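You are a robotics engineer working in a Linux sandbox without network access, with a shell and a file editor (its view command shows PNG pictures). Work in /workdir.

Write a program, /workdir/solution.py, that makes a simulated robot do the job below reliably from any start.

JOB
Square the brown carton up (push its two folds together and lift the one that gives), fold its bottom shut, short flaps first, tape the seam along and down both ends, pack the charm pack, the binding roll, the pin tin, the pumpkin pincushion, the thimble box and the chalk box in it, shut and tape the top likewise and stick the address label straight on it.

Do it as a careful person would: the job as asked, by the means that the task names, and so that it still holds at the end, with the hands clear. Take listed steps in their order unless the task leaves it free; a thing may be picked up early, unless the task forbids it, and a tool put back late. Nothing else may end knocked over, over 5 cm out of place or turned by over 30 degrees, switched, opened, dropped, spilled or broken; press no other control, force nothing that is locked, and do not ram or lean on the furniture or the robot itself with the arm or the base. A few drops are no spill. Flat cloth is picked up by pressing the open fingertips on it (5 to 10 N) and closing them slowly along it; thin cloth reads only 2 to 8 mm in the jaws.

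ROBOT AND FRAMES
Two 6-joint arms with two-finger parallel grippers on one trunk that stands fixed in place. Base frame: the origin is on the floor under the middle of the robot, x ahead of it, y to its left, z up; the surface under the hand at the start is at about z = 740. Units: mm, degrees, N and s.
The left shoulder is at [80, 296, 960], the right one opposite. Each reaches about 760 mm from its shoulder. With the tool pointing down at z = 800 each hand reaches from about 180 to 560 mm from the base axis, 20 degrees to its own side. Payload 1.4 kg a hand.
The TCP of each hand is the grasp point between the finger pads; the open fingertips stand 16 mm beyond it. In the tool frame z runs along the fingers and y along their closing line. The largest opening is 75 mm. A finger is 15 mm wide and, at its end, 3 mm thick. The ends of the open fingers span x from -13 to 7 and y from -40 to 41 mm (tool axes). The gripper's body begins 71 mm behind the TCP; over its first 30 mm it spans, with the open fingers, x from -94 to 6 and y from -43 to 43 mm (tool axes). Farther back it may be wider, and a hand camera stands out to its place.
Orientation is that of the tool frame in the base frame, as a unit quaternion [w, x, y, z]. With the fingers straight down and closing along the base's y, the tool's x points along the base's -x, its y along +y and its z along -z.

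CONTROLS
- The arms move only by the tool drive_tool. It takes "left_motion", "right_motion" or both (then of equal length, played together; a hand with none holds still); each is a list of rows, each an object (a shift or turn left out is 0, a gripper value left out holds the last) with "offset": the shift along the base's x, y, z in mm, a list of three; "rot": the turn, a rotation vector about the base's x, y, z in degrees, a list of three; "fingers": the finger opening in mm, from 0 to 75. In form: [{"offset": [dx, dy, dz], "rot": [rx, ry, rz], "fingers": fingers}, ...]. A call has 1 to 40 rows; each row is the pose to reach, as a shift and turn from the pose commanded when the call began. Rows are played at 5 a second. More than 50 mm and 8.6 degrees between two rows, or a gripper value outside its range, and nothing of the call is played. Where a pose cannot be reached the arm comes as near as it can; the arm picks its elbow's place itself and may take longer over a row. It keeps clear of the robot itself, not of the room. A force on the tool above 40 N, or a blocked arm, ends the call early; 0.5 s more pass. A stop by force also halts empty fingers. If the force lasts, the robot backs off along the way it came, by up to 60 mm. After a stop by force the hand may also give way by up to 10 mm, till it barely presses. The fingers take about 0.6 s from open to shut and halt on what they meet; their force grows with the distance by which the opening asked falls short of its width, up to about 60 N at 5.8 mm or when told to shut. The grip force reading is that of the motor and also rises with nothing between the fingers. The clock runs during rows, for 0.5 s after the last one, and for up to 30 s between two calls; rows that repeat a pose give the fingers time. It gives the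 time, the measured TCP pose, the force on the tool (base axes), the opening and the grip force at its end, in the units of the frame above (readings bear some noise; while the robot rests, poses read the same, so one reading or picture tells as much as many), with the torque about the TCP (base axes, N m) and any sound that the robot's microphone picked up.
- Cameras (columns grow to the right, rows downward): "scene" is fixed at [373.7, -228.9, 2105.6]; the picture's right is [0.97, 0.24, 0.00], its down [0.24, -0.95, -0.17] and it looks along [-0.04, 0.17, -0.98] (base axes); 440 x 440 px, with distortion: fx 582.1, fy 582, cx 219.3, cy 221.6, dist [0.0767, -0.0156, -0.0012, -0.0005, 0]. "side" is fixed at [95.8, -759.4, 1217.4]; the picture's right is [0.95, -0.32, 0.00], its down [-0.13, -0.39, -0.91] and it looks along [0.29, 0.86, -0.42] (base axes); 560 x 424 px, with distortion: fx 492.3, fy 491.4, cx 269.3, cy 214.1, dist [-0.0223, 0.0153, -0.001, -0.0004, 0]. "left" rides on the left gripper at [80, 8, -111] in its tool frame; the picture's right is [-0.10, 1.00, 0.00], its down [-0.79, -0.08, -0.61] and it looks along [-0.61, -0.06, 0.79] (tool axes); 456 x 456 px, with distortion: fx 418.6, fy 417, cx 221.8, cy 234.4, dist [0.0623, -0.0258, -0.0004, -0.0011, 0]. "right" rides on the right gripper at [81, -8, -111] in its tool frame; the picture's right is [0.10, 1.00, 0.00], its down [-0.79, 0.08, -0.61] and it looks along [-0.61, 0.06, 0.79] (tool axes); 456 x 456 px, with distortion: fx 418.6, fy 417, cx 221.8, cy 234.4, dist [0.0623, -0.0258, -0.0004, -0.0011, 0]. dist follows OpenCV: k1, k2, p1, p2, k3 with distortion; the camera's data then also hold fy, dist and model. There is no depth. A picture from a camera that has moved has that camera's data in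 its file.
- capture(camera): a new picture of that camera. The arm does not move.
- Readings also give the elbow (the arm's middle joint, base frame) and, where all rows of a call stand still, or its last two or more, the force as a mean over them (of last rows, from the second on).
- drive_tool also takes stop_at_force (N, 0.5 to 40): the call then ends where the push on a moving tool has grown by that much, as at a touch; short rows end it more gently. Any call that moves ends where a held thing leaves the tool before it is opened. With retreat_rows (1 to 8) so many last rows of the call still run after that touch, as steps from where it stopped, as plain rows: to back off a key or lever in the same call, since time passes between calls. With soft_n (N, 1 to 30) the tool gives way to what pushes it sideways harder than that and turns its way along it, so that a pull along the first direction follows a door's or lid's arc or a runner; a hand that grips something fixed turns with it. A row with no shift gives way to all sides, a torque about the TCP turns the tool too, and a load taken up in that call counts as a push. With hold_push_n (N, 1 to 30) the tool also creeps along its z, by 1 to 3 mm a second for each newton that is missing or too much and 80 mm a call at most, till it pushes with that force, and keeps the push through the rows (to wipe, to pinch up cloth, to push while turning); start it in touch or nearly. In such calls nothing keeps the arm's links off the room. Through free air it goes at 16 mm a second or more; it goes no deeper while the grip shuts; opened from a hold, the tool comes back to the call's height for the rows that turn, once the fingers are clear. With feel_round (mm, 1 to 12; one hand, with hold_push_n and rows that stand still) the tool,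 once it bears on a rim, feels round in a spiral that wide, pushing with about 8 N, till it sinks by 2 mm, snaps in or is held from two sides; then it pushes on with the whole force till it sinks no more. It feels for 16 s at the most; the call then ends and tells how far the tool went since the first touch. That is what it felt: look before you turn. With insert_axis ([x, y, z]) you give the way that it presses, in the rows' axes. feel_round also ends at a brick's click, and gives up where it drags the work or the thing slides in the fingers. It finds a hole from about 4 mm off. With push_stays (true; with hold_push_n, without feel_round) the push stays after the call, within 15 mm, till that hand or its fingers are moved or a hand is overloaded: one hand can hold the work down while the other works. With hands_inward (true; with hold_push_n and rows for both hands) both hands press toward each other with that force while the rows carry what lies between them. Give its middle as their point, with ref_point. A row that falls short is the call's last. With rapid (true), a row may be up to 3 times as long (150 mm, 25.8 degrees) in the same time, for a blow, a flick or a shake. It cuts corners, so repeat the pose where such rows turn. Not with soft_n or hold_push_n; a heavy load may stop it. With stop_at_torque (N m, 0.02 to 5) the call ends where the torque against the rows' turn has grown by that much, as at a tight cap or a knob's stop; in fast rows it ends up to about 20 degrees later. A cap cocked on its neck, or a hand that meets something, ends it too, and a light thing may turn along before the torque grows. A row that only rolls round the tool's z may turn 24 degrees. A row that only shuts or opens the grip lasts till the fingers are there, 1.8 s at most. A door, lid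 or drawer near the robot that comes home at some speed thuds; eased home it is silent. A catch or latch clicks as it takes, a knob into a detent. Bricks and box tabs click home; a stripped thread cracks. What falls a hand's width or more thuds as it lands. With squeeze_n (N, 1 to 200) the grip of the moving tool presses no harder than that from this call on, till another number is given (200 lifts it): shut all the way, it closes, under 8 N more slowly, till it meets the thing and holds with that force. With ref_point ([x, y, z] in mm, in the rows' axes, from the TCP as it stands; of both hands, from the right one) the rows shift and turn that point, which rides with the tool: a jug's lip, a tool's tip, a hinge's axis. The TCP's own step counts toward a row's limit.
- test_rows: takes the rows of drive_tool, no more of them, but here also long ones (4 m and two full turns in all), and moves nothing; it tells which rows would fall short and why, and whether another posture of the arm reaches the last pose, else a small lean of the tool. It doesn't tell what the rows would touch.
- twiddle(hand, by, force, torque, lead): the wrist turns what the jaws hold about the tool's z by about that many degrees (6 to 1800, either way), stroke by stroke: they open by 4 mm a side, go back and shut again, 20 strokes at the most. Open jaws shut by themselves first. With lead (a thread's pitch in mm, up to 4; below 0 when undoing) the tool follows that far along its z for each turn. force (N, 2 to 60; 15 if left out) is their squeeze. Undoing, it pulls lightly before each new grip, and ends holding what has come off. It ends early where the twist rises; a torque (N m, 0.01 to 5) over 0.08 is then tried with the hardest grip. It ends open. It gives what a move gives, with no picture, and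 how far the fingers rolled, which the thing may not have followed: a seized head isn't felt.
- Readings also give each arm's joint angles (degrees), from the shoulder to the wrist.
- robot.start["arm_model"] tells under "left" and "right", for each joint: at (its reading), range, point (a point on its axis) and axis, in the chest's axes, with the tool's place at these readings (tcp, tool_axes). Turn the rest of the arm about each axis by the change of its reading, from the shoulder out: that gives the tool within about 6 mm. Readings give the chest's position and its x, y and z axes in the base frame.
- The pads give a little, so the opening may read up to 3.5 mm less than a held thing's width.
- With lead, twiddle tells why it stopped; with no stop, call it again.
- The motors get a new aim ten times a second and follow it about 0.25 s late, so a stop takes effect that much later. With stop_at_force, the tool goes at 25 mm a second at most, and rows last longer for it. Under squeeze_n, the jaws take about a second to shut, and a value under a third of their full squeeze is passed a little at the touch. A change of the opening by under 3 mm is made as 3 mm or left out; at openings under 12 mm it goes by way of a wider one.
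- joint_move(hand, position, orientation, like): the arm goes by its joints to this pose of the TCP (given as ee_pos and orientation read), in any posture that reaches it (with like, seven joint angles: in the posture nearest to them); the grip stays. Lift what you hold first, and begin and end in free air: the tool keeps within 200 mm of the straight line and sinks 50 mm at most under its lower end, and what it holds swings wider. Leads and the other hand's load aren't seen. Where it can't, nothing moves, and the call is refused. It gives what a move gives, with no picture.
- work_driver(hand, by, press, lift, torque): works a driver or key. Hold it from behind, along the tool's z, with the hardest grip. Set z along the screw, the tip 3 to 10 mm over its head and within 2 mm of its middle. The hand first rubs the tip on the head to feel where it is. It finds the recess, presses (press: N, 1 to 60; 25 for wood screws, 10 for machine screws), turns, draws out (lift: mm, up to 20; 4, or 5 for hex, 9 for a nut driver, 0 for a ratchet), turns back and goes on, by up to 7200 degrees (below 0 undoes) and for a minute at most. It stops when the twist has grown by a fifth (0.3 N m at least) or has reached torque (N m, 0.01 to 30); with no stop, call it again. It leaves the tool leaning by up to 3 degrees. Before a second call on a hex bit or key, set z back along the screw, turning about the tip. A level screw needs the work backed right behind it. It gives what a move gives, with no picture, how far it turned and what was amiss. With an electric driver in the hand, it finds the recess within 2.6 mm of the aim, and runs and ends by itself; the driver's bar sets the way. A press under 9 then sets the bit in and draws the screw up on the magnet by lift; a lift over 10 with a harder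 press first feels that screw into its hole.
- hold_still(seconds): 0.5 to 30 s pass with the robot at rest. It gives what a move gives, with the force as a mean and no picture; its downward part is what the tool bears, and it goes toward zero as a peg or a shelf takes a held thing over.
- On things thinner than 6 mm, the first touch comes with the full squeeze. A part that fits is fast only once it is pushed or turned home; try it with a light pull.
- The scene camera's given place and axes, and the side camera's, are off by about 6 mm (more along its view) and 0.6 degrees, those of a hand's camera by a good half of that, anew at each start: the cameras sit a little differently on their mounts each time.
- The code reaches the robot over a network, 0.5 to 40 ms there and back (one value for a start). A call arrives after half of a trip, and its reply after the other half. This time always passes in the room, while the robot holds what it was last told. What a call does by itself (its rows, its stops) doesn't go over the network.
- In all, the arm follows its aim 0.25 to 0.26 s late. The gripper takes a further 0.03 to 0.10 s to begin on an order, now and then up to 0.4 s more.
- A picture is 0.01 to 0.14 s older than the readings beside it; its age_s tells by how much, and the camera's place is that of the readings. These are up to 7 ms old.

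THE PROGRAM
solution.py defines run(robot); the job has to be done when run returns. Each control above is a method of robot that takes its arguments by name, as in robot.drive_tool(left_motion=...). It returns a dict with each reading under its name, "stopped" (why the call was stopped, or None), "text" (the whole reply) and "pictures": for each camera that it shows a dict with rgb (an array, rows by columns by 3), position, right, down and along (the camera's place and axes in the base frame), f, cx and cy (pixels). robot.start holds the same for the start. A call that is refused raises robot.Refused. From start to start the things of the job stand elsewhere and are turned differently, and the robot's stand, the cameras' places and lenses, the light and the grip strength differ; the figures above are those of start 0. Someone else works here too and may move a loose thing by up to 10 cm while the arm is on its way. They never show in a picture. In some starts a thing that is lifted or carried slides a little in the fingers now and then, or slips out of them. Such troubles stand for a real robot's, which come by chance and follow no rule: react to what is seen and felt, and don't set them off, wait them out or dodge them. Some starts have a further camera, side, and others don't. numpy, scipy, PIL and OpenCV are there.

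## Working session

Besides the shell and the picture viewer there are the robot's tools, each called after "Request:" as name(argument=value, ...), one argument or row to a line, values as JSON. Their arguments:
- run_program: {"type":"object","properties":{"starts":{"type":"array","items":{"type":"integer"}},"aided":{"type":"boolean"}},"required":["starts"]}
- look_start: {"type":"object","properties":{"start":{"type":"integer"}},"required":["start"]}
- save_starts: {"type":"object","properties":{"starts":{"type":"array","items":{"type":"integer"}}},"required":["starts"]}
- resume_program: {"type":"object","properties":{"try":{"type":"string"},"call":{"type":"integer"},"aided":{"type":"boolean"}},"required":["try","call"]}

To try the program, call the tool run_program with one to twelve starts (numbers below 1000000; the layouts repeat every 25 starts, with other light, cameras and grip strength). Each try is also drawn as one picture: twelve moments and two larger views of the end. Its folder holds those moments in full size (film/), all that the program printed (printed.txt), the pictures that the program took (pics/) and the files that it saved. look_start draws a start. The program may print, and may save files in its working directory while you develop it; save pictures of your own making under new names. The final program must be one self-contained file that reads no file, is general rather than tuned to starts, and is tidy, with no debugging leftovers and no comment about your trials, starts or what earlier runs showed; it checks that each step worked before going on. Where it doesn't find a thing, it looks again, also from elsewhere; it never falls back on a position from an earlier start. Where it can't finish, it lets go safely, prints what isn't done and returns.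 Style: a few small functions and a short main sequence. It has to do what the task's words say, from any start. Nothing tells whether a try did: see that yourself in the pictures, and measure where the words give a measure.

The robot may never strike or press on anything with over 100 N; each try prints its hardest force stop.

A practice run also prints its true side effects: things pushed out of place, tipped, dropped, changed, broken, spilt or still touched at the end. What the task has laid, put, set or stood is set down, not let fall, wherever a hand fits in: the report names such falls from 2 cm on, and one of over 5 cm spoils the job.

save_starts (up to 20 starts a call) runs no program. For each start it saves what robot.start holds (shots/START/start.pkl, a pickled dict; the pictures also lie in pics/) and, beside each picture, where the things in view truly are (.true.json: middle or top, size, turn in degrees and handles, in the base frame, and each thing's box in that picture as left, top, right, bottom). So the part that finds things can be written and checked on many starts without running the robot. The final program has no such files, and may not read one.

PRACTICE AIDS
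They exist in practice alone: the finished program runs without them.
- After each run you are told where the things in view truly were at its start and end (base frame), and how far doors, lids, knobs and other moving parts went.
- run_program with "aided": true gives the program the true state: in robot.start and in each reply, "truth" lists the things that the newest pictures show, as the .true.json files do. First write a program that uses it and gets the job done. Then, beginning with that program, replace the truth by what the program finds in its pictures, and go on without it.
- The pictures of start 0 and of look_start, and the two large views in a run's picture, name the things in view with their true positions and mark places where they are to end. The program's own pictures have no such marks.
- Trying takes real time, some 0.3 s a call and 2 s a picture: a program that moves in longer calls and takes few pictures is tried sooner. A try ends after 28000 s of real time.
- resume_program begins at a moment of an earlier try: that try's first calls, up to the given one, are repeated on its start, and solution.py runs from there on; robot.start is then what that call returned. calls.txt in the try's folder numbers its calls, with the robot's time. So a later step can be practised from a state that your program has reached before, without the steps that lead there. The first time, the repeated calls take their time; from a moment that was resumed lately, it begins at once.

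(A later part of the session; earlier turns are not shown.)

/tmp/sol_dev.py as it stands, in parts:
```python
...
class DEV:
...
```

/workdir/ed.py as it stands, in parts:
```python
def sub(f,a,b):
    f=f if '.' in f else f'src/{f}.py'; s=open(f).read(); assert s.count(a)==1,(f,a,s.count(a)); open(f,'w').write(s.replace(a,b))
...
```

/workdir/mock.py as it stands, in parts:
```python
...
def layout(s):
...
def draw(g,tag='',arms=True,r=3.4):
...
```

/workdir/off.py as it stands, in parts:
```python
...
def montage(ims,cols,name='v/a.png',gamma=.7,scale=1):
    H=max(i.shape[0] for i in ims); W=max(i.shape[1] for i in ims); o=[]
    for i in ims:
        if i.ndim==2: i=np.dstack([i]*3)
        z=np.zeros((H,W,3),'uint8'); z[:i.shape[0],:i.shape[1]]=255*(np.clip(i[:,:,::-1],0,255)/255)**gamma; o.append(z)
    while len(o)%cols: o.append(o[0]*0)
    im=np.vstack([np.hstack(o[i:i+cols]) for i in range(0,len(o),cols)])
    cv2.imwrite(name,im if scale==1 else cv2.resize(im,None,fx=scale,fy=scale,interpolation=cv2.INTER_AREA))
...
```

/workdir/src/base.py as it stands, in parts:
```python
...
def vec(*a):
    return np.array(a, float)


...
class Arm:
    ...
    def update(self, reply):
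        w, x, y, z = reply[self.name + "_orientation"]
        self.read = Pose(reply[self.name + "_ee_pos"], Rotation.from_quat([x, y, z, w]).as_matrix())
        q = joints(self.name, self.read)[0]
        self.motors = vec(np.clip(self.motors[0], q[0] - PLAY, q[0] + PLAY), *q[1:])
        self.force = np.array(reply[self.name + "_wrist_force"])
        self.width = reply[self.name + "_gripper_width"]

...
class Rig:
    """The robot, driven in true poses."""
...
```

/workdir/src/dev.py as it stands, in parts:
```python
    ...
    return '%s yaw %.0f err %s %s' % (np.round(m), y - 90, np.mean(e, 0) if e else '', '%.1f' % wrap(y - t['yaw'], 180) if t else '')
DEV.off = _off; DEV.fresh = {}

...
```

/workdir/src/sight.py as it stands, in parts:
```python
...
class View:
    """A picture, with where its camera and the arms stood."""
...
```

```bash
cd /workdir; cat src/sight.py
```

```text
# ---------------------------------------------------------------- pictures

def disc(radius):
    return cv2.getStructuringElement(cv2.MORPH_ELLIPSE, (2 * radius + 1,) * 2)


class View:
    """A picture, with where its camera and the arms stood."""

    def __init__(self, g, name):
        if name in SIDE:
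            g.wait(0.5)
        picture = g.robot.capture(camera=name)["pictures"][name]
        self.name, self.rgb, self.greens = name, np.asarray(picture["rgb"], np.uint8), g.greens
        self.lens = np.array([[picture["f"], 0, picture["cx"]], [0, picture.get("fy", picture["f"]), picture["cy"]], [0, 0, 1]])
        self.dist = np.array(picture.get("dist", np.zeros(5)), float)
        axes_given = Rotation.from_matrix(np.column_stack([picture[k] for k in ("right", "down", "along")]))
        self.mount = (g.arms[name].read.inv() if name in SIDE else Pose()) * Pose(picture["position"], axes_given.as_matrix())
        self.stood = {hand: (arm.q, arm.width) for hand, arm in g.arms.items()}
        self.place(g)
        self.mask(g)

    def place(self, g):
        """Puts the camera where it truly is."""
        arm = g.arms.get(self.name)
        carrier, errors = (arm.true(self.stood[arm.name][0]), arm.errors[9:]) if arm else (Pose(), g.errors)
        self.pose = carrier * Pose(self.mount.p + errors[:3], rotmat(errors[3:]) @ self.mount.R)

    def mask(self, g):
        """Marks the pixels that the robot leaves in sight and that have the table behind them."""
        free = np.ones(self.rgb.shape[:2], np.uint8)
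        if g.table is not None:
            rays = (self.rays(np.dstack(np.indices(free.shape)[::-1])) @ self.pose.R.T).reshape(*free.shape, 3)
            ground = self.pose.p + rays * (TABLE - self.pose.p[2]) / np.minimum(rays[..., 2:], -0.01)
            free = cv2.remap(cv2.erode(g.table, disc(3)), np.float32((ground - GRID[0, 0])[..., 1::-1] / 4), None, cv2.INTER_NEAREST)
        for hand, (q, width) in self.stood.items():
            points, radii = arm_balls(g.arms[hand], g.arms[hand].true(q), width)
            for pixel, radius, depth in zip(self.pixels(points), radii, (points - self.pose.p) @ self.pose.R[:, 2]):
                if depth > radius + 25:
                    spare = 4 if hand == self.name else 15
                    cv2.circle(free, pixel.astype(int), int(self.lens[0, 0] * (radius + spare) / depth), 0, -1)
        self.free = free > 0
        if self.name in SIDE:
            self.free[int(0.84 * len(free)):] = False

    def pixels(self, points):
        p = (np.asarray(points, float) - self.pose.p) @ self.pose.R
        xy = np.clip(p[..., :2] / np.maximum(p[..., 2:], 1), -20, 20)
        r = np.minimum((xy * xy).sum(-1, keepdims=True), 1)
        k1, k2, p1, p2, k3 = self.dist
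        xy = xy * (1 + r * (k1 + r * (k2 + r * k3)) + 2 * xy @ vec([p2], [p1])) + r * vec(p2, p1)
        return xy * self.lens.diagonal()[:2] + self.lens[:2, 2]

    def rays(self, pixels):
        """Directions through pixels, in the camera's axes."""
        xy = cv2.undistortPoints(np.asarray(pixels, float).reshape(-1, 1, 2), self.lens, self.dist).reshape(-1, 2)
        rays = np.column_stack([xy, np.ones(len(xy))])
        return rays / np.linalg.norm(rays, axis=1, keepdims=True)

    def tints(self):
        """For each pixel the logarithms of red and of blue over green, and of brightness."""
        light = np.log(cv2.GaussianBlur(self.rgb.astype(np.float32), (0, 0), 0.6) + 2)
        return np.dstack([light[..., ::2] - light[..., 1:2], light[..., 1]])

    def colours(self):
        """The tints less those of the table."""
        tints, table = self.tints(), self.greens[self.name]
        green = tints[(np.abs(tints - table) < (0.06, 0.12, 0.7)).all(2)]
        return tints - np.float32(np.median(green, 0) if len(green) > 2000 else table)

    def outline(self, solids, spare=0):
        """The pixels that convex solids cover, and so many more round them."""
        covered = np.zeros(self.free.shape, np.uint8)
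        for solid in solids:
            cv2.fillConvexPoly(covered, cv2.convexHull(np.int32(self.pixels(solid) * 16)), 1, shift=4)
        return cv2.dilate(covered, disc(spare)) > 0

    def sample(self, image, points):
        """What an image laid over this picture holds at a grid of points."""
        return cv2.remap(image.astype(np.float32), self.pixels(points).astype(np.float32), None, cv2.INTER_LINEAR)

    def shows(self, points, hidden, spare=1):
        """Which of a grid of points are in sight past the robot and some solids."""
        return self.sample(self.free & ~self.outline(hidden, spare), points)


def look(g, point, hands=SIDE, turn=0, distance=380):
    """Pictures of a point from above and from the hands, each from its own side or from so many degrees further round."""
    views = []
    for hand in [hand for hand in hands if norm(point - shoulder(hand)) < 820]:
        arm, surroundings = g.arms[hand], (g.blocks(), (), partner(g, hand))
        lens, sight = vec(80, 0, -111), vec(-sin(30), 0, cos(30))
        wanted = rotmat((heading(point - shoulder(hand)) + turn - 12 * SIDE[hand]) * Z) @ vec(cos(48), 0, -sin(48))

        def rate(pose):
            nearer = distance - norm(pose * lens - point)
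            yield 25 - 16 * norm(pose.R @ sight - wanted) - nearer / 15 - norm(joints(hand, pose)[0] - arm.motors) / 40
            yield room(arm, pose, 75, *surroundings)

        options = [Pose(point - R @ (far * sight + lens), R) for far in range(distance, 280, -50) for R in attitudes(hand, point, range(20, 96, 15))]
        travel(g, hand, best(options, rate)[0], None if len(arm.held) else 75)
        views.append(View(g, hand))
        arm.idle = True
    views.insert(0, View(g, "scene"))
    notice_moves(g, views)
    return views


def like(sample, tolerances):
    """A tone: it rates colours from 1 near a sample down to -1 beyond the tolerances."""
    return lambda colours: np.clip(2.5 * (1 - np.linalg.norm((colours - np.float32(sample)) / np.float32(tolerances), axis=2)), -1, 1)


GRID = np.dstack([*np.mgrid[100:1000:4.0, -900:500:4.0], np.full((225, 350), TABLE)])  # the table's plane


def spot(views, tone, shape, height, yaws, hidden=(), within=True):
    """Where on the table a shape stands out best in a tone, as x, y and yaw, and how well, up to 1."""
    total, count = -0.3, 0.3
    for view in views:
        shown = view.shows(GRID + height * Z, hidden)
        total, count = total + shown * tone(view.sample(view.colours, GRID + height * Z)), count + shown
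    ratings = []
    for yaw in yaws:
        stamp = np.zeros((111, 111), np.float32)
        for solid in shape((0, 0, yaw)):
            cv2.fillConvexPoly(stamp, cv2.convexHull(np.int32(solid[:, 1::-1] / 4 + 55.5)), 1)
        ring = cv2.dilate(stamp, disc(4)) - cv2.dilate(stamp, disc(1))
        ratings.append(np.where(within, cv2.filter2D(total / count, -1, stamp / stamp.sum() - ring / ring.sum()) / 2, -1))
    k, i, j = np.unravel_index(np.argmax(ratings), np.shape(ratings))
    return vec(*GRID[i, j, :2], yaws[k]), ratings[k][i, j]


class Pane:
    """The part of a picture round some solids, as a tone at an even scale."""

    def __init__(self, view, tone, solids, hidden, margin, grain):
        points = np.concatenate(solids)
        size = max(100, (points.mean(0) - view.pose.p) @ view.pose.R[:, 2]) / view.lens[0, 0]
        pixels, end = view.pixels(points), np.array(view.free.shape[::-1])
        self.low = np.clip(pixels.min(0) - margin / size, 0, end - 4).astype(int)
        high = np.clip(pixels.max(0) + margin / size, self.low + 4, end).astype(int)
        self.view, self.zoom = view, size / grain
        tones = (tone(view.colours) * (view.free & ~view.outline(hidden, 1)))[self.low[1]:high[1], self.low[0]:high[0]]
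        self.tones = cv2.resize(np.float32(tones), None, fx=self.zoom, fy=self.zoom)

    def cover(self, solids):
        covered = np.zeros(self.tones.shape, np.uint8)
        for corners in np.int32(((self.view.pixels(solids) - self.low + 0.5) * self.zoom - 0.5) * 16):
            cv2.fillConvexPoly(covered, cv2.convexHull(corners), 1, shift=4)
        return covered

    def score(self, solids):
        covered = self.cover(solids)
        return cv2.mean(self.tones, covered)[0] * cv2.countNonZero(covered)

    def sides(self, solids):
        """The sum and the count of the tones seen just inside an outline, and of those just outside it."""
        covered = self.cover(solids)
        bands = [self.tones[band] for band in (covered > cv2.erode(covered, disc(5)), covered < cv2.dilate(covered, disc(5)))]
        return np.array([(band.sum(), np.count_nonzero(band)) for band in bands])


def fit(views, tone, shape, start, spread, hidden=(), grain=1.0):
    """The numbers near start with which a shape's outline best covers a tone, and its contrast there, up to 1."""
    start, spread = np.array(start, float), np.array(spread, float)
    panes = [Pane(view, tone, shape(start), hidden, 25 + 3 * spread[0], grain) for view in views]
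    panes = sorted(panes, key=lambda pane: -pane.sides(shape(start))[1, 1] / max(pane.zoom, 1))[:4]
    rng, middle, scatter = np.random.default_rng(0), np.zeros(len(start)), np.eye(len(start))
    for _ in range(10 + 3 * np.count_nonzero(spread)):
        steps = rng.multivariate_normal(0 * middle, scatter, 24)
        scores = [sum(pane.score(solids) for pane in panes) - 5 * x @ x for x in middle + steps for solids in [shape(start + x * spread)]]
        steps = steps[np.argsort(scores)[-6:]]
        middle, scatter = middle + steps.mean(0), 0.6 * scatter + 0.4 * steps.T @ steps / 6
    numbers = start + middle * spread
    sums, counts = sum(pane.sides(shape(numbers)) for pane in panes).T
    return numbers, sums / (counts + 50) @ (0.5, -0.5)


# ---------------------------------------------------------------- calibration

SURVEY = {
    "left": ((-25, 0, 135, 70, 40, 5), (10, 30, 85, 80, 35, 25), (30, -25, 150, 10, 75, 95), (20, 10, 80, 65, 80, 80),
             (40, -20, 105, 75, 100, 25), (25, 5, 130, -15, 90, -100), (45, -10, 150, -10, 125, -95), (25, 30, 60, 80, 95, -90)),
    "right": ((0, 30, 95, 75, 40, 40), (-25, -5, 135, 35, 35, 65), (10, -15, 125, 30, 100, 95), (50, -25, 110, 75, 95, 60),
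              (30, 20, 115, 15, 145, -80), (20, 0, 145, -20, 130, -95), (30, -20, 130, 30, 85, -80), (-20, 25, 60, 70, 75, -100))}


def features(view):
    """Rays to the distinct spots of a picture, and their descriptors."""
    grey = cv2.cvtColor(view.rgb, cv2.COLOR_RGB2GRAY)
    sift = cv2.SIFT_create(contrastThreshold=0.012 * grey.mean() / 100)
    spots, codes = sift.detectAndCompute(grey, view.free.astype(np.uint8))
    if len(spots) < 3:
        return np.tile(Z, (3, 1)), np.zeros((3, 128))
    return view.rays(np.array([s.pt for s in spots]) - 0.25), np.sqrt(codes / codes.sum(1, keepdims=True))


def matches(views):
    """For each spot seen in two pictures, the numbers of both and its ray in each."""
    found = []
    for (i, (rays, codes)), (j, (others, theirs)) in itertools.combinations(enumerate(map(features, views)), 2):
        apart = cdist(codes, theirs)
        nearest, (first, second) = apart.argmin(1), np.sort(apart, 1)[:, :2].T
        good = np.flatnonzero((first < np.minimum(0.75 * second, 0.5)) & (apart.argmin(0)[nearest] == np.arange(len(codes))))
        found += [((i, j), (rays[k], others[nearest[k]])) for k in good if len(good) >= 4]
    if len(found) < 50:
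        raise Failed("the cameras show too little to calibrate the arms")
    return [np.array(column) for column in zip(*found)]


def calibrate(g, views, pairs, touches=()):
    """Finds the errors of arms and cameras that make matching rays meet and put the touches on the table."""
    numbers, rays = pairs
    spread = np.array(([0.7] * 3 + [3] * 3 + [15] * 3 + [3] * 3 + [0.3] * 3) * 2 + [6] * 3 + [0.5] * 3)

    def misses(errors):
        g.left.errors, g.right.errors, g.errors = np.split(errors, [15, 30])
        for view in views:
            view.place(g)
        p, R = (np.array(a)[numbers] for a in zip(*((v.pose.p, v.pose.R) for v in views)))
        d = np.einsum("nkij,nkj->nki", R, rays)
        normals = np.cross(p[:, 1:] - p[:, :1], d)
        heights = [lowest(arm.true(q), 0) - TABLE for arm, q in touches]
        return np.append(420 * (normals[:, 0] * d[:, 1]).sum(1) / np.linalg.norm(normals, axis=(1, 2)), heights)

    errors = np.concatenate([g.left.errors, g.right.errors, g.errors])
    for scale in (2, 1, 1) if touches else (40, 40, 20, 20, 10, 10, 5, 5, 3, 2, 2, 1, 1):
        miss = misses(errors)
        slopes = np.column_stack([(misses(errors + step) - miss) / 0.01 for step in 0.01 * np.eye(36)])
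        weights = np.where(np.arange(len(miss)) < len(rays), (scale + miss ** 2 / scale) ** -2, 1)
        errors = errors - np.linalg.solve(slopes.T * weights @ slopes + np.diag(spread ** -2), slopes.T * weights @ miss + errors / spread ** 2)
    agreeing = (np.abs(misses(errors)) < 1).sum()
    for view in views:
        view.mask(g)
    for arm in g.arms.values():
        arm.goal = arm.true(joints(arm.name, arm.aim)[0])
    return agreeing


def table_green(views):
    """The tints of the table in one camera's pictures: the greenest that are common there."""
    tints = np.vstack([view.tints()[view.free] for view in views])
    tints = tints[tints[:, 2] > 3.5]
    counts, reds, blues = np.histogram2d(tints[:, 0], tints[:, 1], 60, ((-0.5, 0.1), (-0.9, 0.3)))
    counts = cv2.GaussianBlur(counts, (0, 0), 1.5)
    peaks = np.argwhere((counts == cv2.dilate(counts, disc(2))) & (counts > 0.2 * counts.max()))
    peak = min((vec(reds[i], blues[j]) for i, j in peaks), key=sum)
    return np.median(tints[(np.abs(tints[:, :2] - peak) < (0.05, 0.1)).all(1)], 0)


def survey(g):
    """Pictures from above and from many postures of both arms."""
    g.play({hand: [(arm.pose + 40 * Z, 0 * Z), (PARK[hand], 0 * Z)] for hand, arm in g.arms.items()}, dict(left=75, right=75))
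    views = [View(g, "scene")]
    for postures in zip(*SURVEY.values()):
        g.play({hand: [(forward(hand, q)[0], 0 * Z)] for hand, q in zip(SURVEY, postures)})
        views += [View(g, hand) for hand in SIDE]
    for name in ("scene", *SIDE):
        g.greens[name] = table_green([view for view in views if view.name == name])
    return views
```

```bash
cd /workdir; cat src/things.py; cat off.py mock.py dry.py tryat.py
```

```text
# ---------------------------------------------------------------- the things on the table

RED = like((1.1, 0.1, 0), (0.62, 0.3, 9))
SLATE = like((0.11, 0.3, -0.8), (0.13, 0.22, 1.0))
WHITE = like((0.17, 0.17, 0.65), (0.17, 0.25, 0.7))
PALETTE = dict(table=(0, 0.02, -0.1), teal=(-0.36, 0.06, -0.1), green=(0, -0.45, -0.3), grey=(0.12, 0.23, -0.1),
               white=(0.19, 0.13, 0.5), tan=(0.28, -0.14, 0), purple=(0.46, 0.58, -0.8), pink=(0.5, 0.11, 0),
               orange=(0.66, -0.46, -0.2), red=(1.15, 0.14, -0.9))
REACH = np.any([np.linalg.norm((GRID - shoulder(hand))[..., :2], axis=2) < 800 for hand in SIDE], axis=0)
ROUND = np.array([(cos(a), sin(a), z) for z in (-1, 1) for a in range(0, 360, 30)])
SQUARE = np.tile(CUBE, (3, 1))
PLUMP = np.array([(r * cos(a), r * sin(a), z) for r, z in ((0.65, -1), (1, -0.5), (1, 0.25), (0.6, 0.85)) for a in range(0, 360, 30)])
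GOODS = {  # form, size, and the percentages of its colours
    "pumpkin pincushion": (PLUMP, (51, 51, 32), dict(orange=92, green=4, tan=4)),
    "chalk box": (CUBE, (66, 42, 20), dict(white=54, pink=23, red=23)),
    "thimble box": (CUBE, (36, 36, 32), dict(purple=40, white=38, grey=14, table=8)),
    "binding roll": (ROUND, (52, 52, 38), dict(green=44, tan=40, table=13, white=3)),
    "charm pack": (CUBE, (55, 55, 24), dict(tan=48, grey=31, white=21)),
    "pin tin": (ROUND, (50, 50, 21), dict(white=48, table=21, grey=19, teal=12))}


def placed(numbers):
    """The frame on the table at an x, a y and a yaw."""
    return upright((*numbers[:2], TABLE), numbers[2])


def part(form, centre, size):
    return form * np.array(size) / 2 + centre


def rigid(*parts):
    """The shape of a thing that is made of these convex parts."""
    return lambda numbers: placed(numbers) * np.array(parts)


FLAT = rigid(part(CUBE, (0, 70, 3), (242, 200, 6)), part(CUBE, (0, -70, 10), (242, 200, 5)), part(CUBE, (0, 0, 4), (234, 338, 6)))
GUN = rigid(part(SQUARE, (-90.5, -17, 29), (127, 22, 30)), part(ROUND, (34, 10, 54), (72, 72, 2)))
LABEL = rigid(part(CUBE, (0, 0, 75), (90, 56, 0.4)))
BULK = dict(  # the centres and sizes of the blocks that each thing fills
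    carton=[((0, 0, 6), (242, 340, 12))],
    gun=[((-90, -17, 29), (128, 24, 30)), ((34, 10, 29), (108, 80, 58)), ((34, 10, 29), (80, 108, 58)), ((117, -22, 28), (76, 82, 56))],
    label=[((37.5, 0, 38), (118, 120, 76)), ((0, 0, 75), (100, 66, 12))],
    **{name: [(size[2] / 2 * Z, size)] for name, (_, size, _) in GOODS.items()})


def bulk(name, frame):
    return [Block(frame * Pose(centre), size) for centre, size in BULK[name]]


def note(g, name, frame):
    g.frames[name], g.things[name] = frame, bulk(name, frame)
    return frame


def solids(blocks):
    return [block.corners for block in blocks]


def filled(colours):
    """The tone of anything but bare table, with each edge halfway up its blur."""
    apart = np.linalg.norm((colours - np.float32((0, 0.01, -0.1))) / np.float32((0.085, 0.16, 1.6)), axis=2)
    tones = np.clip(2.5 * (apart / np.maximum(1, 0.42 * cv2.dilate(apart, disc(3))) - 1), -1, 1)
    return cv2.morphologyEx(tones, cv2.MORPH_CLOSE, disc(2))


def card(colours):
    """The tone of brown card, from its dark inside to its grey sheen."""
    warmth = colours[..., 0] + 0.45 * colours[..., 1]
    return np.min([3 - np.abs(warmth - 0.32) / 0.06, 2.6 - 20 * colours[..., 1] - 5 * colours[..., 2].clip(0.2, None) + 1], axis=0).clip(-1, 1)


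def likeness(views, mix, height, radius, hidden):
    """For each place on the table, how well the colours round it match a mix, up to 1."""
    shares = 1e-3
    for view in views:
        colours = view.sample(view.colours, GRID + height * Z).reshape(-1, 3)
        nearest = cdist(colours, list(PALETTE.values()), "sqeuclidean", w=(1, 1, 0.02)).argmin(1).reshape(GRID.shape[:2])
        shares = shares + np.eye(len(PALETTE))[nearest] * view.shows(GRID + height * Z, hidden)[..., None]
    shares = np.abs(cv2.filter2D(shares, -1, disc(radius // 4)))
    return np.sqrt(shares / shares.sum(2, keepdims=True)) @ np.sqrt([mix.get(colour, 0) / 100 for colour in PALETTE])


def ever(views, tone):
    """The places on the table that some picture shows in a tone."""
    return np.any([view.sample(view.free & (tone(view.colours) > 0), GRID) > 0.5 for view in views], axis=0)


def patches(places):
    """The connected patches of a map, less its specks, the largest first."""
    count, numbers = cv2.connectedComponents(cv2.morphologyEx(np.uint8(places), cv2.MORPH_OPEN, disc(2)))
    return sorted((numbers == number for number in range(1, count)), key=np.sum, reverse=True)


def map_clutter(g, views, bare):
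    """Notes whatever else stands on the table; what is large and white is a leaning board."""
    g.things["clutter"], g.things["boards"], white = [], [], ever(views, WHITE)
    seen = np.any([view.shows(GRID, solids(g.blocks() + BODY[2:3]), 4) > 0.99 for view in views], axis=0)
    for lump in patches(seen & ~bare & (clearance(g, g.blocks()) > 10)):
        board = white[lump].sum() > 500 + 0.5 * lump.sum()
        foot = patches(lump & (np.cumsum(lump, 0) < 8))[0] if board else lump
        centre, size, yaw = cv2.minAreaRect(np.float32(GRID[foot][:, :2]))
        if board:
            face = placed((*centre, wrap(yaw + 90 * np.argmin(size), 180))) * Pose(-min(size) / 2 * X, rotmat(30 * Y))
            g.things["boards"].append(Block(face * Pose((31, 0, 150)), (64, max(size) + 6, 310)))
        else:
            g.things["clutter"].append(Block(placed((*centre, yaw)) + 20 * Z, (*size, 40)))


def find(g, views, name, tone, shape, height, yaws, within=True, least=0.2):
    """The x, y and yaw of a thing, or None if the pictures do not show it."""
    hidden = solids(g.blocks(name, "clutter"))
    numbers, rating = spot(views, tone, shape, height, yaws, hidden, g.table & REACH & within)
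    for spread, grain in ((10, 1.2), (4, 0.6)):
        numbers, contrast = fit(views, tone, shape, numbers, spread * vec(1, 1, 1.5 * (len(yaws) > 1)), hidden, grain)
    log(name, numbers, "%.2f %.2f" % (rating, contrast))
    return numbers if rating > least and contrast > 0.15 else None


def find_flat(g, views):
    """The frame of the flat carton, with y toward the fold where its short panel lies on top."""
    numbers = find(g, views, "carton", card, FLAT, 8, range(-90, 90, 6))
    if numbers is not None:
        slots = placed(numbers) * np.array([[(x, y + d, 10) for x in (-105, -85, -65, 65, 85, 105) for y in (30, -30)] for d in range(-7, 8)])
        darkness = 0
        for view in views:
            light = view.sample(view.colours[..., 2], slots)
            darkness += (np.median(light, 0) - light.min(0)) * (view.shows(slots, ()).min(0) > 0.99)
        return note(g, "carton", placed(numbers + 180 * Z * darkness.reshape(-1, 2).sum(0).argmax()))


def find_gun(g, views):
    """The frame of the tape gun, with x from its handle to its roller."""
    numbers = find(g, views, "gun", RED, GUN, 48, range(0, 360, 8))
    if numbers is not None:
        return note(g, "gun", placed(numbers))


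def find_label(g, views):
    """The frame under the label, with x from its free end onto the feeder."""
    likely = likeness(views, dict(grey=50, white=50), 75, 50, solids(g.blocks("label", "clutter"))) > 0.75
    numbers = find(g, views, "label", WHITE, LABEL, 75, range(0, 180, 8), likely, 0.45)
    if numbers is not None:
        ends = placed(numbers) * np.array([[(x, y, 75) for x in (70, -70)] for y in range(-50, 51, 10)])
        slate = sum(view.sample(SLATE(view.colours) * view.free, ends).sum(0) for view in views)
        return note(g, "label", placed(numbers + 180 * Z * slate.argmax()))


def find_good(g, views, name):
    """The frame under one of the goods."""
    form, size, mix = GOODS[name]
    likely = likeness(views, mix, 16, 26, solids(g.blocks(*GOODS, "clutter"))) * (g.table & REACH)
    yaws = range(0, 180, 10) if form is CUBE else (0,)
    numbers = find(g, views, name, filled, rigid(part(form, size[2] / 2 * Z, size)), size[2] / 2, yaws, likely > max(0.85, likely.max() - 0.03))
    if numbers is not None:
        return note(g, name, placed(numbers))


FINDERS = dict(carton=find_flat, gun=find_gun, label=find_label, **{name: functools.partial(find_good, name=name) for name in GOODS})


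def take_stock(g, views):
    """Maps the table and notes the frames of all things, with None for those that the pictures do not show."""
    bare = ever(views, lambda colours: -filled(colours))
    wide = np.uint8(sum(patch for patch in patches(bare) if patch.sum() > 500))
    g.table = cv2.fillConvexPoly(wide, cv2.convexHull(cv2.findNonZero(wide)), 1)
    g.frames = {name: finder(g, views) for name, finder in FINDERS.items()}
    map_clutter(g, views, bare)


def locate(g, name):
    """Looks for a thing where it was last seen, then from other sides and all over the table; gives its frame."""
    brink = GRID[g.table > 0][:, 0].min()
    last = np.mean(solids(g.things[name]), (0, 1)) if name in g.things else vec(brink + 200, 0, TABLE)
    nearer, views = min(SIDE, key=lambda hand: norm(last - shoulder(hand))), []
    for point, turn in [(last, 0), (last, 40), *((vec(brink + 200, y, TABLE), 0) for y in (200, -100, -450))]:
        views += look(g, point, SIDE if views or name == "carton" else [nearer], turn)
        frame = FINDERS[name](g, views)
        if frame is not None:
            return frame
    raise Failed(f"the {name} is not to be seen")


def notice_moves(g, views):
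    """Finds the loose things anew where the pictures show bare table in their place."""
    for name in ("gun", "label", *GOODS):
        if name in g.things and g.frames[name] and not packed(g, name):
            block, hidden = g.things[name][0], solids(g.blocks(name, "clutter"))
            points = block.pose * (0.5 * ROUND * block.half)[None]
            if sum((view.shows(points, hidden) * view.sample(filled(view.colours), points)).mean() for view in views) < -0.3:
                log("MOVED", name)
                g.frames[name] = FINDERS[name](g, views)


def on_table(g, points):
    i, j = np.int32((points - GRID[0, 0])[:, :2].T / 4 + 0.5)
    return g.table[i.clip(0, len(GRID) - 1), j.clip(0, GRID.shape[1] - 1)].all()


def clearance(g, blocks, brink=0):
    """For each place, the mm to the nearest block, or to so far beyond the table's edge."""
    free = cv2.dilate(g.table, disc(brink // 4))
    for solid in solids(blocks):
        cv2.fillConvexPoly(free, cv2.convexHull(np.int32((solid - GRID[0, 0])[:, 1::-1] / 4 + 0.5)), 0)
    return 4 * cv2.distanceTransform(free, cv2.DIST_L2, 5)


def away(point):
    """For each place, the mm along the table to a point."""
    return np.linalg.norm(GRID[..., :2] - point[:2], axis=2)


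def bare_place(g, hand):
    """Brings a hand over a place where it sees nothing on the table; gives its pose with the fingertips down there."""
    for _ in range(4):
        handy = np.minimum(clearance(g, g.blocks()), 60) - np.abs(away(shoulder(hand)) - 390) / 6 - np.abs(GRID[..., 1]) / 20
        place = GRID.reshape(-1, 3)[handy.argmax()]
        pose, _ = best((tip(place, R) for R in attitudes(hand, place, (10, 25, 40))), lambda p: [room(g.arms[hand], p, 0, g.blocks())])
        travel(g, hand, pose * Pose(-75 * Z))
        log("bare", place, "%.2f" % ever([View(g, hand)], filled)[away(place) < 32].mean())
        if ever([View(g, hand)], filled)[away(place) < 32].mean() < 0.06:
            return pose
        g.things["clutter"].append(Block(Pose(place), (80, 80, 80)))
    raise Failed("there is no bare place on the table")


def touch_table(g, hand):
    """Sets a hand's fingertips on the table; gives the arm and its joint angles there."""
    arm, pose = g.arms[hand], bare_place(g, hand)
    g.grip(**{hand: 0})
    g.move(**{hand: pose + 20 * Z})
    hanging = arm.lag[2]
    for depth in range(-10, 40, 5):
        g.move(speed=25, **{hand: pose + -depth * Z})
        if arm.lag[2] < hanging - 12:
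            touch = arm, arm.q
            g.move(**{hand: pose + 100 * Z})
            travel(g, hand, PARK[hand], 75)
            return touch
    raise Failed(f"the {hand} hand does not feel the table")


def get_ready(g):
    """Calibrates the arms and the cameras, and finds the things."""
    views = survey(g)
    pairs = matches(views)
    calibrate(g, views, pairs)
    take_stock(g, views)
    g.play({hand: [(PARK[hand], 0 * Z)] for hand in SIDE})
    calibrate(g, views, pairs, [touch_table(g, hand) for hand in SIDE])
    take_stock(g, views)
    for name in ("gun", "label"):
        if not g.frames[name]:
            locate(g, name)
# offline access to the sources and to recorded views
import os,glob,sys
os.chdir('/workdir')
exec(''.join(open(f'src/{n}.py').read() for n in 'base plan sight things carton tape goods main dev'.split() if os.path.exists(f'src/{n}.py')))
def log(*a): pass
def stream(f):
    f=open(f,'rb')
    try:
        while 1: yield pickle.load(f)
    except (EOFError,pickle.UnpicklingError): pass
def rundir(r): return glob.glob(f'runs/{r}*')[0] if '_' not in r else r if r.startswith('runs') else f'runs/{r.replace("_","_start")}'
def views_of(r): return [loads(b) for b in stream(rundir(r)+'/views.bin')]
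def rig_of(r,n=None):
    S=dict(stream(rundir(r)+'/states.bin')); arms,rest=loads(zlib.decompress(S[max(S) if n is None else n]))
    g=Rig.__new__(Rig); g.left,g.right=Arm('left'),Arm('right'); g.arms=dict(left=g.left,right=g.right)
    for h,d in arms.items(): g.arms[h].__dict__.update(d)
    g.__dict__.update(rest); return g
def montage(ims,cols,name='v/a.png',gamma=.7,scale=1):
    H=max(i.shape[0] for i in ims); W=max(i.shape[1] for i in ims); o=[]
    for i in ims:
        if i.ndim==2: i=np.dstack([i]*3)
        z=np.zeros((H,W,3),'uint8'); z[:i.shape[0],:i.shape[1]]=255*(np.clip(i[:,:,::-1],0,255)/255)**gamma; o.append(z)
    while len(o)%cols: o.append(o[0]*0)
    im=np.vstack([np.hstack(o[i:i+cols]) for i in range(0,len(o),cols)])
    cv2.imwrite(name,im if scale==1 else cv2.resize(im,None,fx=scale,fy=scale,interpolation=cv2.INTER_AREA))
def pane_pics(views,tone,solids,hidden=(),size=200,n=4):
    P=sorted([Pane(v,tone,solids,hidden,30,.6) for v in views],key=lambda p:-p.sides(solids)[1,1]/max(p.zoom,1))[:n]; o=[]
    for p in P:
        h,w=p.tones.shape; H=p.low+np.round(vec(w,h)/p.zoom).astype(int)
        a=cv2.resize(p.view.rgb[p.low[1]:H[1],p.low[0]:H[0]],(w,h)); b=np.dstack([np.uint8(127+100*p.tones)]*3); f=size/max(h,w)
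        c=cv2.resize(p.cover(solids),None,fx=f,fy=f); e=c>cv2.erode(c,disc(1))
        for i in(a,b): i=cv2.resize(i,None,fx=f,fy=f,interpolation=cv2.INTER_AREA); i[e]=(255,255,0) ; o.append(i)
    return o
def overlay(v,blocks,size=300,pad=30):
    P=v.pixels(np.concatenate(solids(blocks))); lo=np.clip(P.min(0)-pad*np.ptp(P,axis=0).max()/200,0,None).astype(int); hi=(P.max(0)+pad*np.ptp(P,axis=0).max()/200).astype(int)
    a=v.rgb[lo[1]:hi[1],lo[0]:hi[0]]; f=size/max(a.shape[:2]); a=cv2.resize(a,None,fx=f,fy=f)
    for b in blocks:
        Q=np.int32(((v.pixels(b.corners)-lo+.5)*f-.5)*16); cv2.polylines(a,[cv2.convexHull(Q)],1,(255,255,0),1,cv2.LINE_AA,4)
    return a
# kinematic stand-in for the robot: follows the rows exactly, stops at the table
exec(open('/workdir/off.py').read())
class Mock:
    class Refused(Exception): pass
    def __init__(s,n):
        s.start=pickle.load(open(f'/workdir/shots/{n%25}/start.pkl','rb')); s.t=0; s.calls=0; s.shots=0
        s.aim={h:Pose(s.start[h+'_ee_pos'],Rotation.from_quat(np.roll(s.start[h+'_orientation'],-1)).as_matrix()) for h in SIDE}; s.w={h:75. for h in SIDE}
        s.mount={h:s.aim[h].inv()*Pose(p['position'],np.column_stack([p[k] for k in('right','down','along')])) for h in SIDE for p in[s.start['pictures'][h]]}
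    def reply(s):
        r=dict(t=s.t,stopped=None,text='t: \nheard: rip, snap' if getattr(s,'noisy',0) else 't:',pictures={}); s.calls+=1
        for h,a in s.aim.items():
            a=a+Z*max(0,TABLE-lowest(DEV.g.arms[h].true(joints(h,a)[0]),0)) if DEV.g else a
            r.update({h+'_ee_pos':a.p,h+'_orientation':np.roll(Rotation.from_matrix(a.R).as_quat(),1),h+'_wrist_force':[0,0,0],h+'_gripper_width':s.w[h]})
        return r
    def drive_tool(s,**k):
        n={len(k[h+'_motion']) for h in SIDE if h+'_motion' in k}; assert len(n)==1 and 1<=max(n)<=40,n; s.t+=.5+.2*max(n)
        for h in SIDE:
            a=s.aim[h]
            for row in k.get(h+'_motion',[]):
                b=Pose(a.p+row['offset'],rotmat(row['rot'])@a.R); d=b.gap(s.aim[h]); assert d[0]<50 and d[1]<8.6,d
                s.aim[h]=b; s.w[h]=row.get('fingers',s.w[h]); assert 0<=s.w[h]<=75
        return s.reply()
    def joint_move(s,**k): return s.reply()
    def hold_still(s,seconds): s.t+=seconds; return s.reply()
    def capture(s,camera):
        r=dict(text='t:',stopped=None); p=dict(s.start['pictures'][camera]); s.shots+=1
        if camera in SIDE: c=s.aim[camera]*s.mount[camera]; p.update(position=c.p,right=c.R[:,0],down=c.R[:,1],along=c.R[:,2])
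        r['pictures']={camera:p}; return r
def layout(s):
    os.makedirs('/tmp/m%d'%os.getpid(),exist_ok=True); os.chdir('/tmp/m%d'%os.getpid()); DEV.g=None; DEV.n=0; m=Mock(s); g=Rig(m); os.chdir('/workdir')
    L=pickle.load(open('v/layouts.pkl','rb')); d=L[s%25]; e,l=d.pop('edge')
    if s>=25:
        r=np.random.default_rng(s); E=np.array(pickle.load(open('v/layouts.pkl','rb'))[r.integers(25)]['edge'])+r.uniform(-12,12,2); names=list(GOODS); P=[d[n] for n in names]
        for n,k in zip(names,r.permutation(6)): d[n]=vec(*P[k][:2],r.uniform(0,360))
        d={n:np.array(v,float)+(*(E-(e,l)),0) for n,v in d.items()}; e,l=E
    F={n:placed(v) for n,v in d.items()}
    g.table=np.uint8((GRID[...,0]>e)&(GRID[...,1]<l)&(GRID[...,0]<e+700))
    g.things={n:[Block(F[n]*Pose(z[2]/2*Z),z)] for n,(_,z,_) in GOODS.items()}
    g.things.update(carton=[Block(F['carton']*Pose(6*Z),(242,340,12))],gun=bulk('gun',F['gun']),label=bulk('label',F['label']),
      boards=[Block(Pose((e+420,l-490,TABLE),rotmat(30*Y))*Pose((31,0,150)),(64,426,310))],clutter=[Block(Pose((e+204,l-945,TABLE+20)),(290,170,40))])
    g.play({h:[(PARK[h],0*Z)] for h in SIDE}); return g,F,m
def draw(g,tag='',arms=True,r=3.4):
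    im=np.full((int(760/r),int(1150/r),3),40,'uint8'); P=lambda p:np.int32((vec(400,860)-np.asarray(p)[...,1::-1])/r)
    cv2.fillConvexPoly(im,cv2.convexHull(P(GRID[g.table>0])),(70,100,70))
    for n,bs in g.things.items():
        for b in bs: cv2.polylines(im,[cv2.convexHull(P(b.corners))],1,dict(boards=(200,200,200),clutter=(150,150,150),gun=(255,60,60),carton=(255,170,60),label=(255,255,255)).get(n,(255,255,0)))
    for h,a in g.arms.items():
        cv2.circle(im,P(shoulder(h)),5,(0,200,255),-1)
        if arms:
            for p,k in zip(*arm_balls(a,a.pose,a.width)): cv2.circle(im,P(p),int(k/r),(0,200,255) if h=='left' else (200,120,255))
    cv2.putText(im,str(tag),(2,14),0,.5,(255,255,255)); return im
def mock_of(r,n):
    g=rig_of(r,n); m=Mock(0); os.makedirs('/tmp/mo',exist_ok=True); DEV.f=open('/tmp/mo/l','w'); DEV.st=open('/tmp/mo/s','wb'); DEV.vf=open('/tmp/mo/v','wb'); DEV.g=None
    m.aim={h:a.aim for h,a in g.arms.items()}; m.w={h:float(np.clip(a.width,0,75)) for h,a in g.arms.items()}; g.robot=m; m.noisy=1; g.note(m.reply()); return g
# dry run of exp steps on synthetic layouts: python3 dry.py 'code' layouts...
exec(open('/workdir/mock.py').read())
import traceback, multiprocessing
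def log(*a):
    if a and not str(a[0]).startswith(('#','  #','roll','chose')): OUT.append((a[-1] if isinstance(a[-1],float) else 99,re.sub(r'\[ +','[',re.sub(r' +',' ',' '.join('%.0f'%x if isinstance(x,float) else str(x) for x in a))).replace('.','')))
def fit(views,tone,shape,start,spread,hidden=(),grain=1): shape(start); return np.array(start,float),1.
def state(*a,**k): pass
View.mask=lambda v,g:0
_check=check
def check(c,t):
    if not c and ('room' in t or 'no hand' in t): _check(c,t)
def _finder(name,g,views): return note(g,name,g.frames[name])
def holds(*a): return True
Arm.lag=property(lambda s:np.zeros(3))
def notice_moves(*a): pass
FINDERS={n:functools.partial(_finder,n) for n in FINDERS}
if 'make_room' not in globals():
    def make_room(g,f): log('ROOM')
if os.path.exists('dry_extra.py'): exec(open('dry_extra.py').read())
def one(s):
    global OUT,PICS
    OUT=[]; PICS=[]; g,F,m=layout(s); g.frames=F; g.homes=dict(F); m.noisy=1; t0=time.time(); bad=''
    try: exec(sys.argv[1],globals(),dict(g=g,F=F,s=s))
    except Exception as e:
        tb=traceback.extract_tb(e.__traceback__)[2:]; bad='%s in %s'%(str(e)[:90],'>'.join(f.name+('' if isinstance(e,Failed) else ':%d'%f.lineno) for f in tb if f.name!='check')); PICS.append(draw(g,s))
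    return s,bad,OUT,(m.t,m.calls,m.shots,time.time()-t0),PICS
ims=[]; said=set(); T=[]; L=[int(a) for a in sys.argv[2:] if a!='v']; line=''
for s,bad,out,t,p in multiprocessing.Pool(2).imap(one,L or range(25)):
    ims+=p; T.append(t); low=min(out+[(99,'')])
    if 'v' in sys.argv: print(s,'; '.join(k for k,_ in itertools.groupby(o for _,o in out)),bad)
    elif bad: print(s,'FAILED','same' if bad in said else bad,out[-1][1] if out and bad not in said else ''); said.add(bad)
    elif low[0]<1: line+='%d: %s | '%(s,low[1])
print('low:',line); print('max s/calls/pics/cpu',np.max(T,0).astype(int))
if ims: montage(ims[:12],4,gamma=1)
# python3 tryat.py 'code' RUN_START:CALL ... : dry run from recorded states
src=open('/workdir/dry.py').read(); exec(src[:src.index('def one(s)')])
ims=[]; DEV.last={}
for a in sys.argv[2:]:
    r,n=a.split(':'); g=mock_of(r,int(n)); OUT=[]; bad=''; t0=time.time()
    try: exec(sys.argv[1],globals(),dict(g=g))
    except Exception as e:
        tb=traceback.extract_tb(e.__traceback__)[2:]; bad='%s in %s'%(str(e)[:90],'>'.join(f.name+('' if isinstance(e,Failed) else ':%d'%f.lineno) for f in tb if f.name!='check'))
    print(a,'; '.join(k for k,_ in itertools.groupby(o for _,o in OUT)),bad,'(%.0fs)'%(time.time()-t0)); ims.append(draw(g,a))
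montage(ims,4,gamma=1)
```

```bash
cd /workdir; cat ed.py mk exp/go sm st lg px; cat dry_extra.py 2>/dev/null; python3 - <<'E'
from ed import *
sub('dev','''DEV.off = _off''','''GREEN = {n: vec(-0.13, -0.33, 4.66) for n in ('scene', 'left', 'right')}; View.greens = Rig.greens = GREEN
DEV.off = _off''')
E
grep -n "greens" src/*.py off.py mock.py
```

```text
def sub(f,a,b):
    f=f if '.' in f else f'src/{f}.py'; s=open(f).read(); assert s.count(a)==1,(f,a,s.count(a)); open(f,'w').write(s.replace(a,b))
def cut(f,a,b,new):
    f=f if '.' in f else f'src/{f}.py'; s=open(f).read(); i=s.index(a); j=s.index(b,i) if b else len(s); open(f,'w').write(s[:i]+new+s[j:])
def add(f,new): open(f'src/{f}.py','a').write(new)
#!/usr/bin/env python3
# mk files... [@run:call]   (dev build);  mk final
import sys,pickle,base64,glob,os,py_compile,re
os.chdir('/workdir')
fs=[a for a in sys.argv[1:] if a[0]!='@' and a!='final']
core=[f'src/{n}.py' for n in 'base plan sight things carton tape goods main'.split() if os.path.exists(f'src/{n}.py')]
if 'final' in sys.argv:
    s=''.join(l for f in core for l in open(f) if not re.match(r'\s*(log|state|side)\(',l))
else: s=''.join(open(f).read() for f in core+['src/dev.py']+fs)
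for a in sys.argv[1:]:
    if a[0]=='@':
        r,c,*k=a[1:].split(':'); d=glob.glob(f'runs/{r}*')[0] if '_' not in r else f'runs/{r.replace("_","_start")}'; f=open(d+'/states.bin','rb'); S={}
        try:
            while 1: n,b=pickle.load(f); S[n]=b
        except EOFError: pass
        s+='\nRESUME = (%s, %r)\n'%(c,base64.b64encode(S[int((k or [c])[0])])); print(d)
open('solution.py','w').write(s); py_compile.compile('solution.py',doraise=True)
#!/bin/bash
# exp/go 'statements' [@RUN_START:CALL]
cd /workdir; cat > exp/cur.py <<F

def run(robot):
    g = Rig(robot)
    try: $1
    except Failed as e: log('FAILED', e); side(g)
    log('END', DEV.n); keep(g)
F
./mk exp/cur.py $2
#!/bin/bash
# sm [run]: troubles of each start of the newest run_program call
cd /workdir; N=${1:-$(ls -dt runs/*/ | head -1 | cut -d/ -f2 | cut -d_ -f1)}
for R in runs/${N}_*/; do echo "== ${R:5} $(date -r $R/calls.txt +%H:%M) $(tail -1 $R/calls.txt | cut -d' ' -f1-3) $(tail -1 $R/printed.txt | cut -c1-40)"
[ -f $R/log.txt ] && awk '/^STEP/{s=$2" "$3" "$4} /^ *#[0-9]/{n=$1} /^TROUBLE/{$1="";print "  "s" "n":"$0}' $R/log.txt | cut -c1-130 || grep Trouble $R/printed.txt; done
#!/usr/bin/env python3
# st RUN from to [step]: working points, lags, pushes and forces in the rim frame
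exec(open('/workdir/off.py').read())
a=sys.argv
for n in range(int(a[2]),int(a[3])+1,int((a+[1])[4])):
    g=rig_of(a[1],n); r=g.carton.rim
    print(n,' | '.join(re.sub(r'\[ ','[',re.sub(' +',' ','%s e%s P%s F%s w%d'%(*[np.round(v).astype(int) for v in(r.inv()*(m.pose*m.point),-m.lag@r.R,m.push@r.R,m.force@r.R)],m.width))) for m in g.arms.values() if not m.idle))
#!/bin/bash
# lg [from-pattern] [start]: logs of the newest run_program call
cd /workdir; N=$(ls -dt runs/*/ | head -1 | cut -d/ -f2 | cut -d_ -f1)
for R in runs/${N}_*${2:+start$2}/; do echo "== $R"; sed -n "/${1:-.}/,\$p" $R/log.txt | sed 's/\. / /g; s/\.\]/]/g' | cut -c1-220; done
#!/usr/bin/env python3
# px x y w h scale cols RUN_START:N,N-M[@cam],... ... : pictures by call number -> v/a.png
import sys,glob,os,cv2,numpy as np
os.chdir('/workdir'); x,y,w,h=map(int,sys.argv[1:5]); s=float(sys.argv[5]); c=int(sys.argv[6]); o=[]; cv2.imwrite('v/a.png',np.zeros((8,8,3),'uint8'))
for a in sys.argv[7:]:
    r,ns=a.split(':'); R='runs/'+r.replace('_','_start')
    F=sorted(glob.glob(R+'/pics/*.png'),key=lambda f:int(os.path.basename(f).split('_')[0]))
    C=[int(l.split()[0]) for l in open(R+'/calls.txt') if 'capture' in l]; F=list(zip(C[::-1],F[::-1]))[::-1]
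    for n in ns.split(','):
        cam='side'
        if '@' in n: n,cam=n.split('@')
        lo,hi=(map(int,n.split('-')) if '-' in n else (int(n),int(n)))
        for k,f in F:
            if lo<=k<=hi and cam in f:
                i=cv2.imread(f); i=i[y:y+h,x:x+w] if cam=='side' else cv2.resize(i,(w,h),interpolation=cv2.INTER_AREA)
                i=cv2.resize(i,None,fx=s,fy=s,interpolation=cv2.INTER_CUBIC if s>1 else cv2.INTER_AREA); i=(255*(i/255)**.7).astype('uint8')
                cv2.putText(i,'%s #%d'%(r[4:],k),(3,12),0,.4,(0,255,255)); o.append(i)
while len(o)%c:o.append(o[0]*0)
cv2.imwrite('v/a.png',np.vstack([np.hstack(o[i:i+c]) for i in range(0,len(o),c)]))
_track=track
def track(g,*guesses,**k): return _track(g,guesses[0],**k)

_play=Rig.play
def play(g,tracks,*a,**k):
    import inspect
    who='>'.join([f.function+(':%d'%(f.lineno-f.frame.f_code.co_firstlineno) if f.function not in('travel','layout','survey') else '') for f in inspect.stack(0) if f.function not in('play','move','grip','lead','steps','roll','bear_down')][:1])
    if who not in('travel','layout','survey'):
        n=len(next(iter(tracks.values()))); worst={}
        for i in sorted({*range(0,n,3),n-1}):
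            P={h:(tracks[h][i] if h in tracks else (m.goal,m.push)) for h,m in g.arms.items()}
            C={h:forward(h,g.arms[h].command(*P[h]))[0] for h in SIDE}
            B={h:[x[:len(x)-len(g.arms[h].held)] for x in arm_balls(g.arms[h],C[h],g.arms[h].width)] for h in SIDE}
            for key,v in [('arms',between(*B.values()))]+[(h[0]+'J',g.arms[h].margin(P[h][0])) for h in tracks]+[(h[0]+'body',(distances(B[h][0][:56],BODY)-B[h][1][:56]).min()) for h in tracks]:
                worst[key]=min(worst.get(key,99),v)
        for key,v in worst.items():
            if v<2: log('TIGHT',who,key,float(v))
    return _play(g,tracks,*a,**k)
Rig.play=play
def standing(g,s,foot=0,flaps=(0,0,0,0),jog=0):
    g.homes=dict(g.frames); g.spot=work_spot(g); r=np.random.default_rng(s)
    for n in in_way(g,work_space(g)): del g.things[n]
    c=Carton(g.spot,foot=foot,flaps=flaps); believe(g,c.but(rim=g.spot*upright((*r.uniform(-jog,jog,2),c.height),r.uniform(-jog,jog)/4)))
src/base.py:249:        self.greens = {}  # the table's tints in each camera
src/dev.py:62:GREEN = {n: vec(-0.13, -0.33, 4.66) for n in ('scene', 'left', 'right')}; View.greens = Rig.greens = GREEN
src/sight.py:16:        self.name, self.rgb, self.greens = name, np.asarray(picture["rgb"], np.uint8), g.greens
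src/sight.py:70:        tints, table = self.tints(), self.greens[self.name]
src/sight.py:263:        g.greens[name] = table_green([view for view in views if view.name == name])
```

```bash
cd /workdir; python3 - <<'E'
from ed import *
sub('mock.py',"g=Rig(m); os.chdir","g=Rig(m); g.greens.update(GREEN); os.chdir")
E
sed -n 1,60p runs/104_start189/log.txt | cut -c1-200 | grep -n -i "STEP\|squaring\|drag\|shift\|rest\|track\|crease\|TROUBLE" | head -50; time python3 -u dry.py 'steps(g,1,4,tries=False); PICS.append(draw(g,s))' 14 v; python3 - <<'E'
exec(open('/workdir/mock.py').read())
g,F,m=layout(14); a=draw(g,'14',r=2); b=cv2.imread('v/a.png')[:,:,::-1]; montage([a],1,gamma=1)
E
```

```text
1:STEP 0 get_ready
22:STEP 72 open_flat
24:squaring [22. 131.] 1.5 0 3.1
25:shift charm l [508. 204.] 9.4
27:shift charm l [508. 204.] 9.4
29:shift bindi l [628. 180.] 10.0
31:shift bindi l [628. 180.] 10.0
33:shift chalk r [604. -108.] 10.0
35:shift chalk r [604. -108.] 9.1
37:shift pin t r [604. -300.] 9.7
39:shift pin t r [604. -300.] 9.8
42:TROUBLE an arm was stopped 
43:STEP 139 open_flat
45:squaring [22. 142.] 5.7 0 4.0
46:shift pin t r [604. -300.] 9.9
48:shift pin t r [604. -300.] 10.0
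50:shift pumpk r [244. -444.] 8.6
52:shift pumpk r [244. -444.] 8.6
55:squaring [22. 145.] 5.9 0 4.1
56:drag 15.0
58:#197 dragged [-0. 2. -6.] [-4. -3. -3.] 
60:squaring [-4. 9.] 1.6 0 4.1
14 squaring [19 -13] 10 -30 3; shift charm l [340 204] 12; shift pin t l [268 204] 11; squaring [19 147] 6 0 4; shift bindi l [652 156] 10; shift chalk l [604 204] 5; shift pumpk l [676 84] -1; TIGHT put:5 lJ 0; TIGHT let_go:3 lJ 1; TIGHT let_go:4 lJ 1; squaring [19 147] 6 0 4; shift pumpk l [676 84] -1; TIGHT pick:8 lJ 1; TIGHT pick:10 lJ 1; TIGHT pick:14 lJ 1; TIGHT put:5 lJ 0; TIGHT let_go:3 lJ 1; TIGHT let_go:4 lJ 1; squaring [19 147] 6 0 4; shift pumpk l [676 84] -1; TIGHT pick:8 lJ 1; TIGHT pick:10 lJ 1; TIGHT pick:14 lJ 1; TIGHT put:5 lJ 0; TIGHT let_go:3 lJ 1; TIGHT let_go:4 lJ 1; squaring [19 147] 6 0 4; shift pumpk l [676 84] -1; TIGHT pick:8 lJ 1; TIGHT pick:10 lJ 1; TIGHT pick:14 lJ 1; TIGHT put:5 lJ 0; TIGHT let_go:3 lJ 1; TIGHT let_go:4 lJ 1; squaring [19 147] 6 0 4; shift pumpk l [676 84] -1; TIGHT pick:8 lJ 1; TIGHT pick:10 lJ 1; TIGHT pick:14 lJ 1; TIGHT put:5 lJ 0; TIGHT let_go:3 lJ 1; TIGHT let_go:4 lJ 1; squaring [19 147] 6 0 4; shift pumpk l [676 84] -1; TIGHT pick:8 lJ 1; TIGHT pick:10 lJ 1; TIGHT pick:14 lJ 1; TIGHT put:5 lJ 0; TIGHT let_go:3 lJ 1; TIGHT let_go:4 lJ 1; squaring [19 147] 6 0 4; shift pumpk l [676 84] -1; TIGHT pick:8 lJ 1; TIGHT pick:10 lJ 1; TIGHT pick:14 lJ 1; TIGHT put:5 lJ 0; TIGHT let_go:3 lJ 1; TIGHT let_go:4 lJ 1; squaring [19 147] 6 0 4; shift pumpk l [676 84] -1; TIGHT pick:8 lJ 1; TIGHT pick:10 lJ 1; TIGHT pick:14 lJ 1; TIGHT put:5 lJ 0; TIGHT let_go:3 lJ 1; TIGHT let_go:4 lJ 1; squaring [19 147] 6 0 4; shift pumpk l [676 84] -1; TIGHT pick:8 lJ 1; TIGHT pick:10 lJ 1; TIGHT pick:14 lJ 1; TIGHT put:5 lJ 0; TIGHT let_go:3 lJ 1; TIGHT let_go:4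 lJ 1 the carton does not open in steps>open_flat
low: 
max s/calls/pics/cpu [395 208  56 333]
real	5m34.404s
user	5m34.378s
sys	0m0.092s
```

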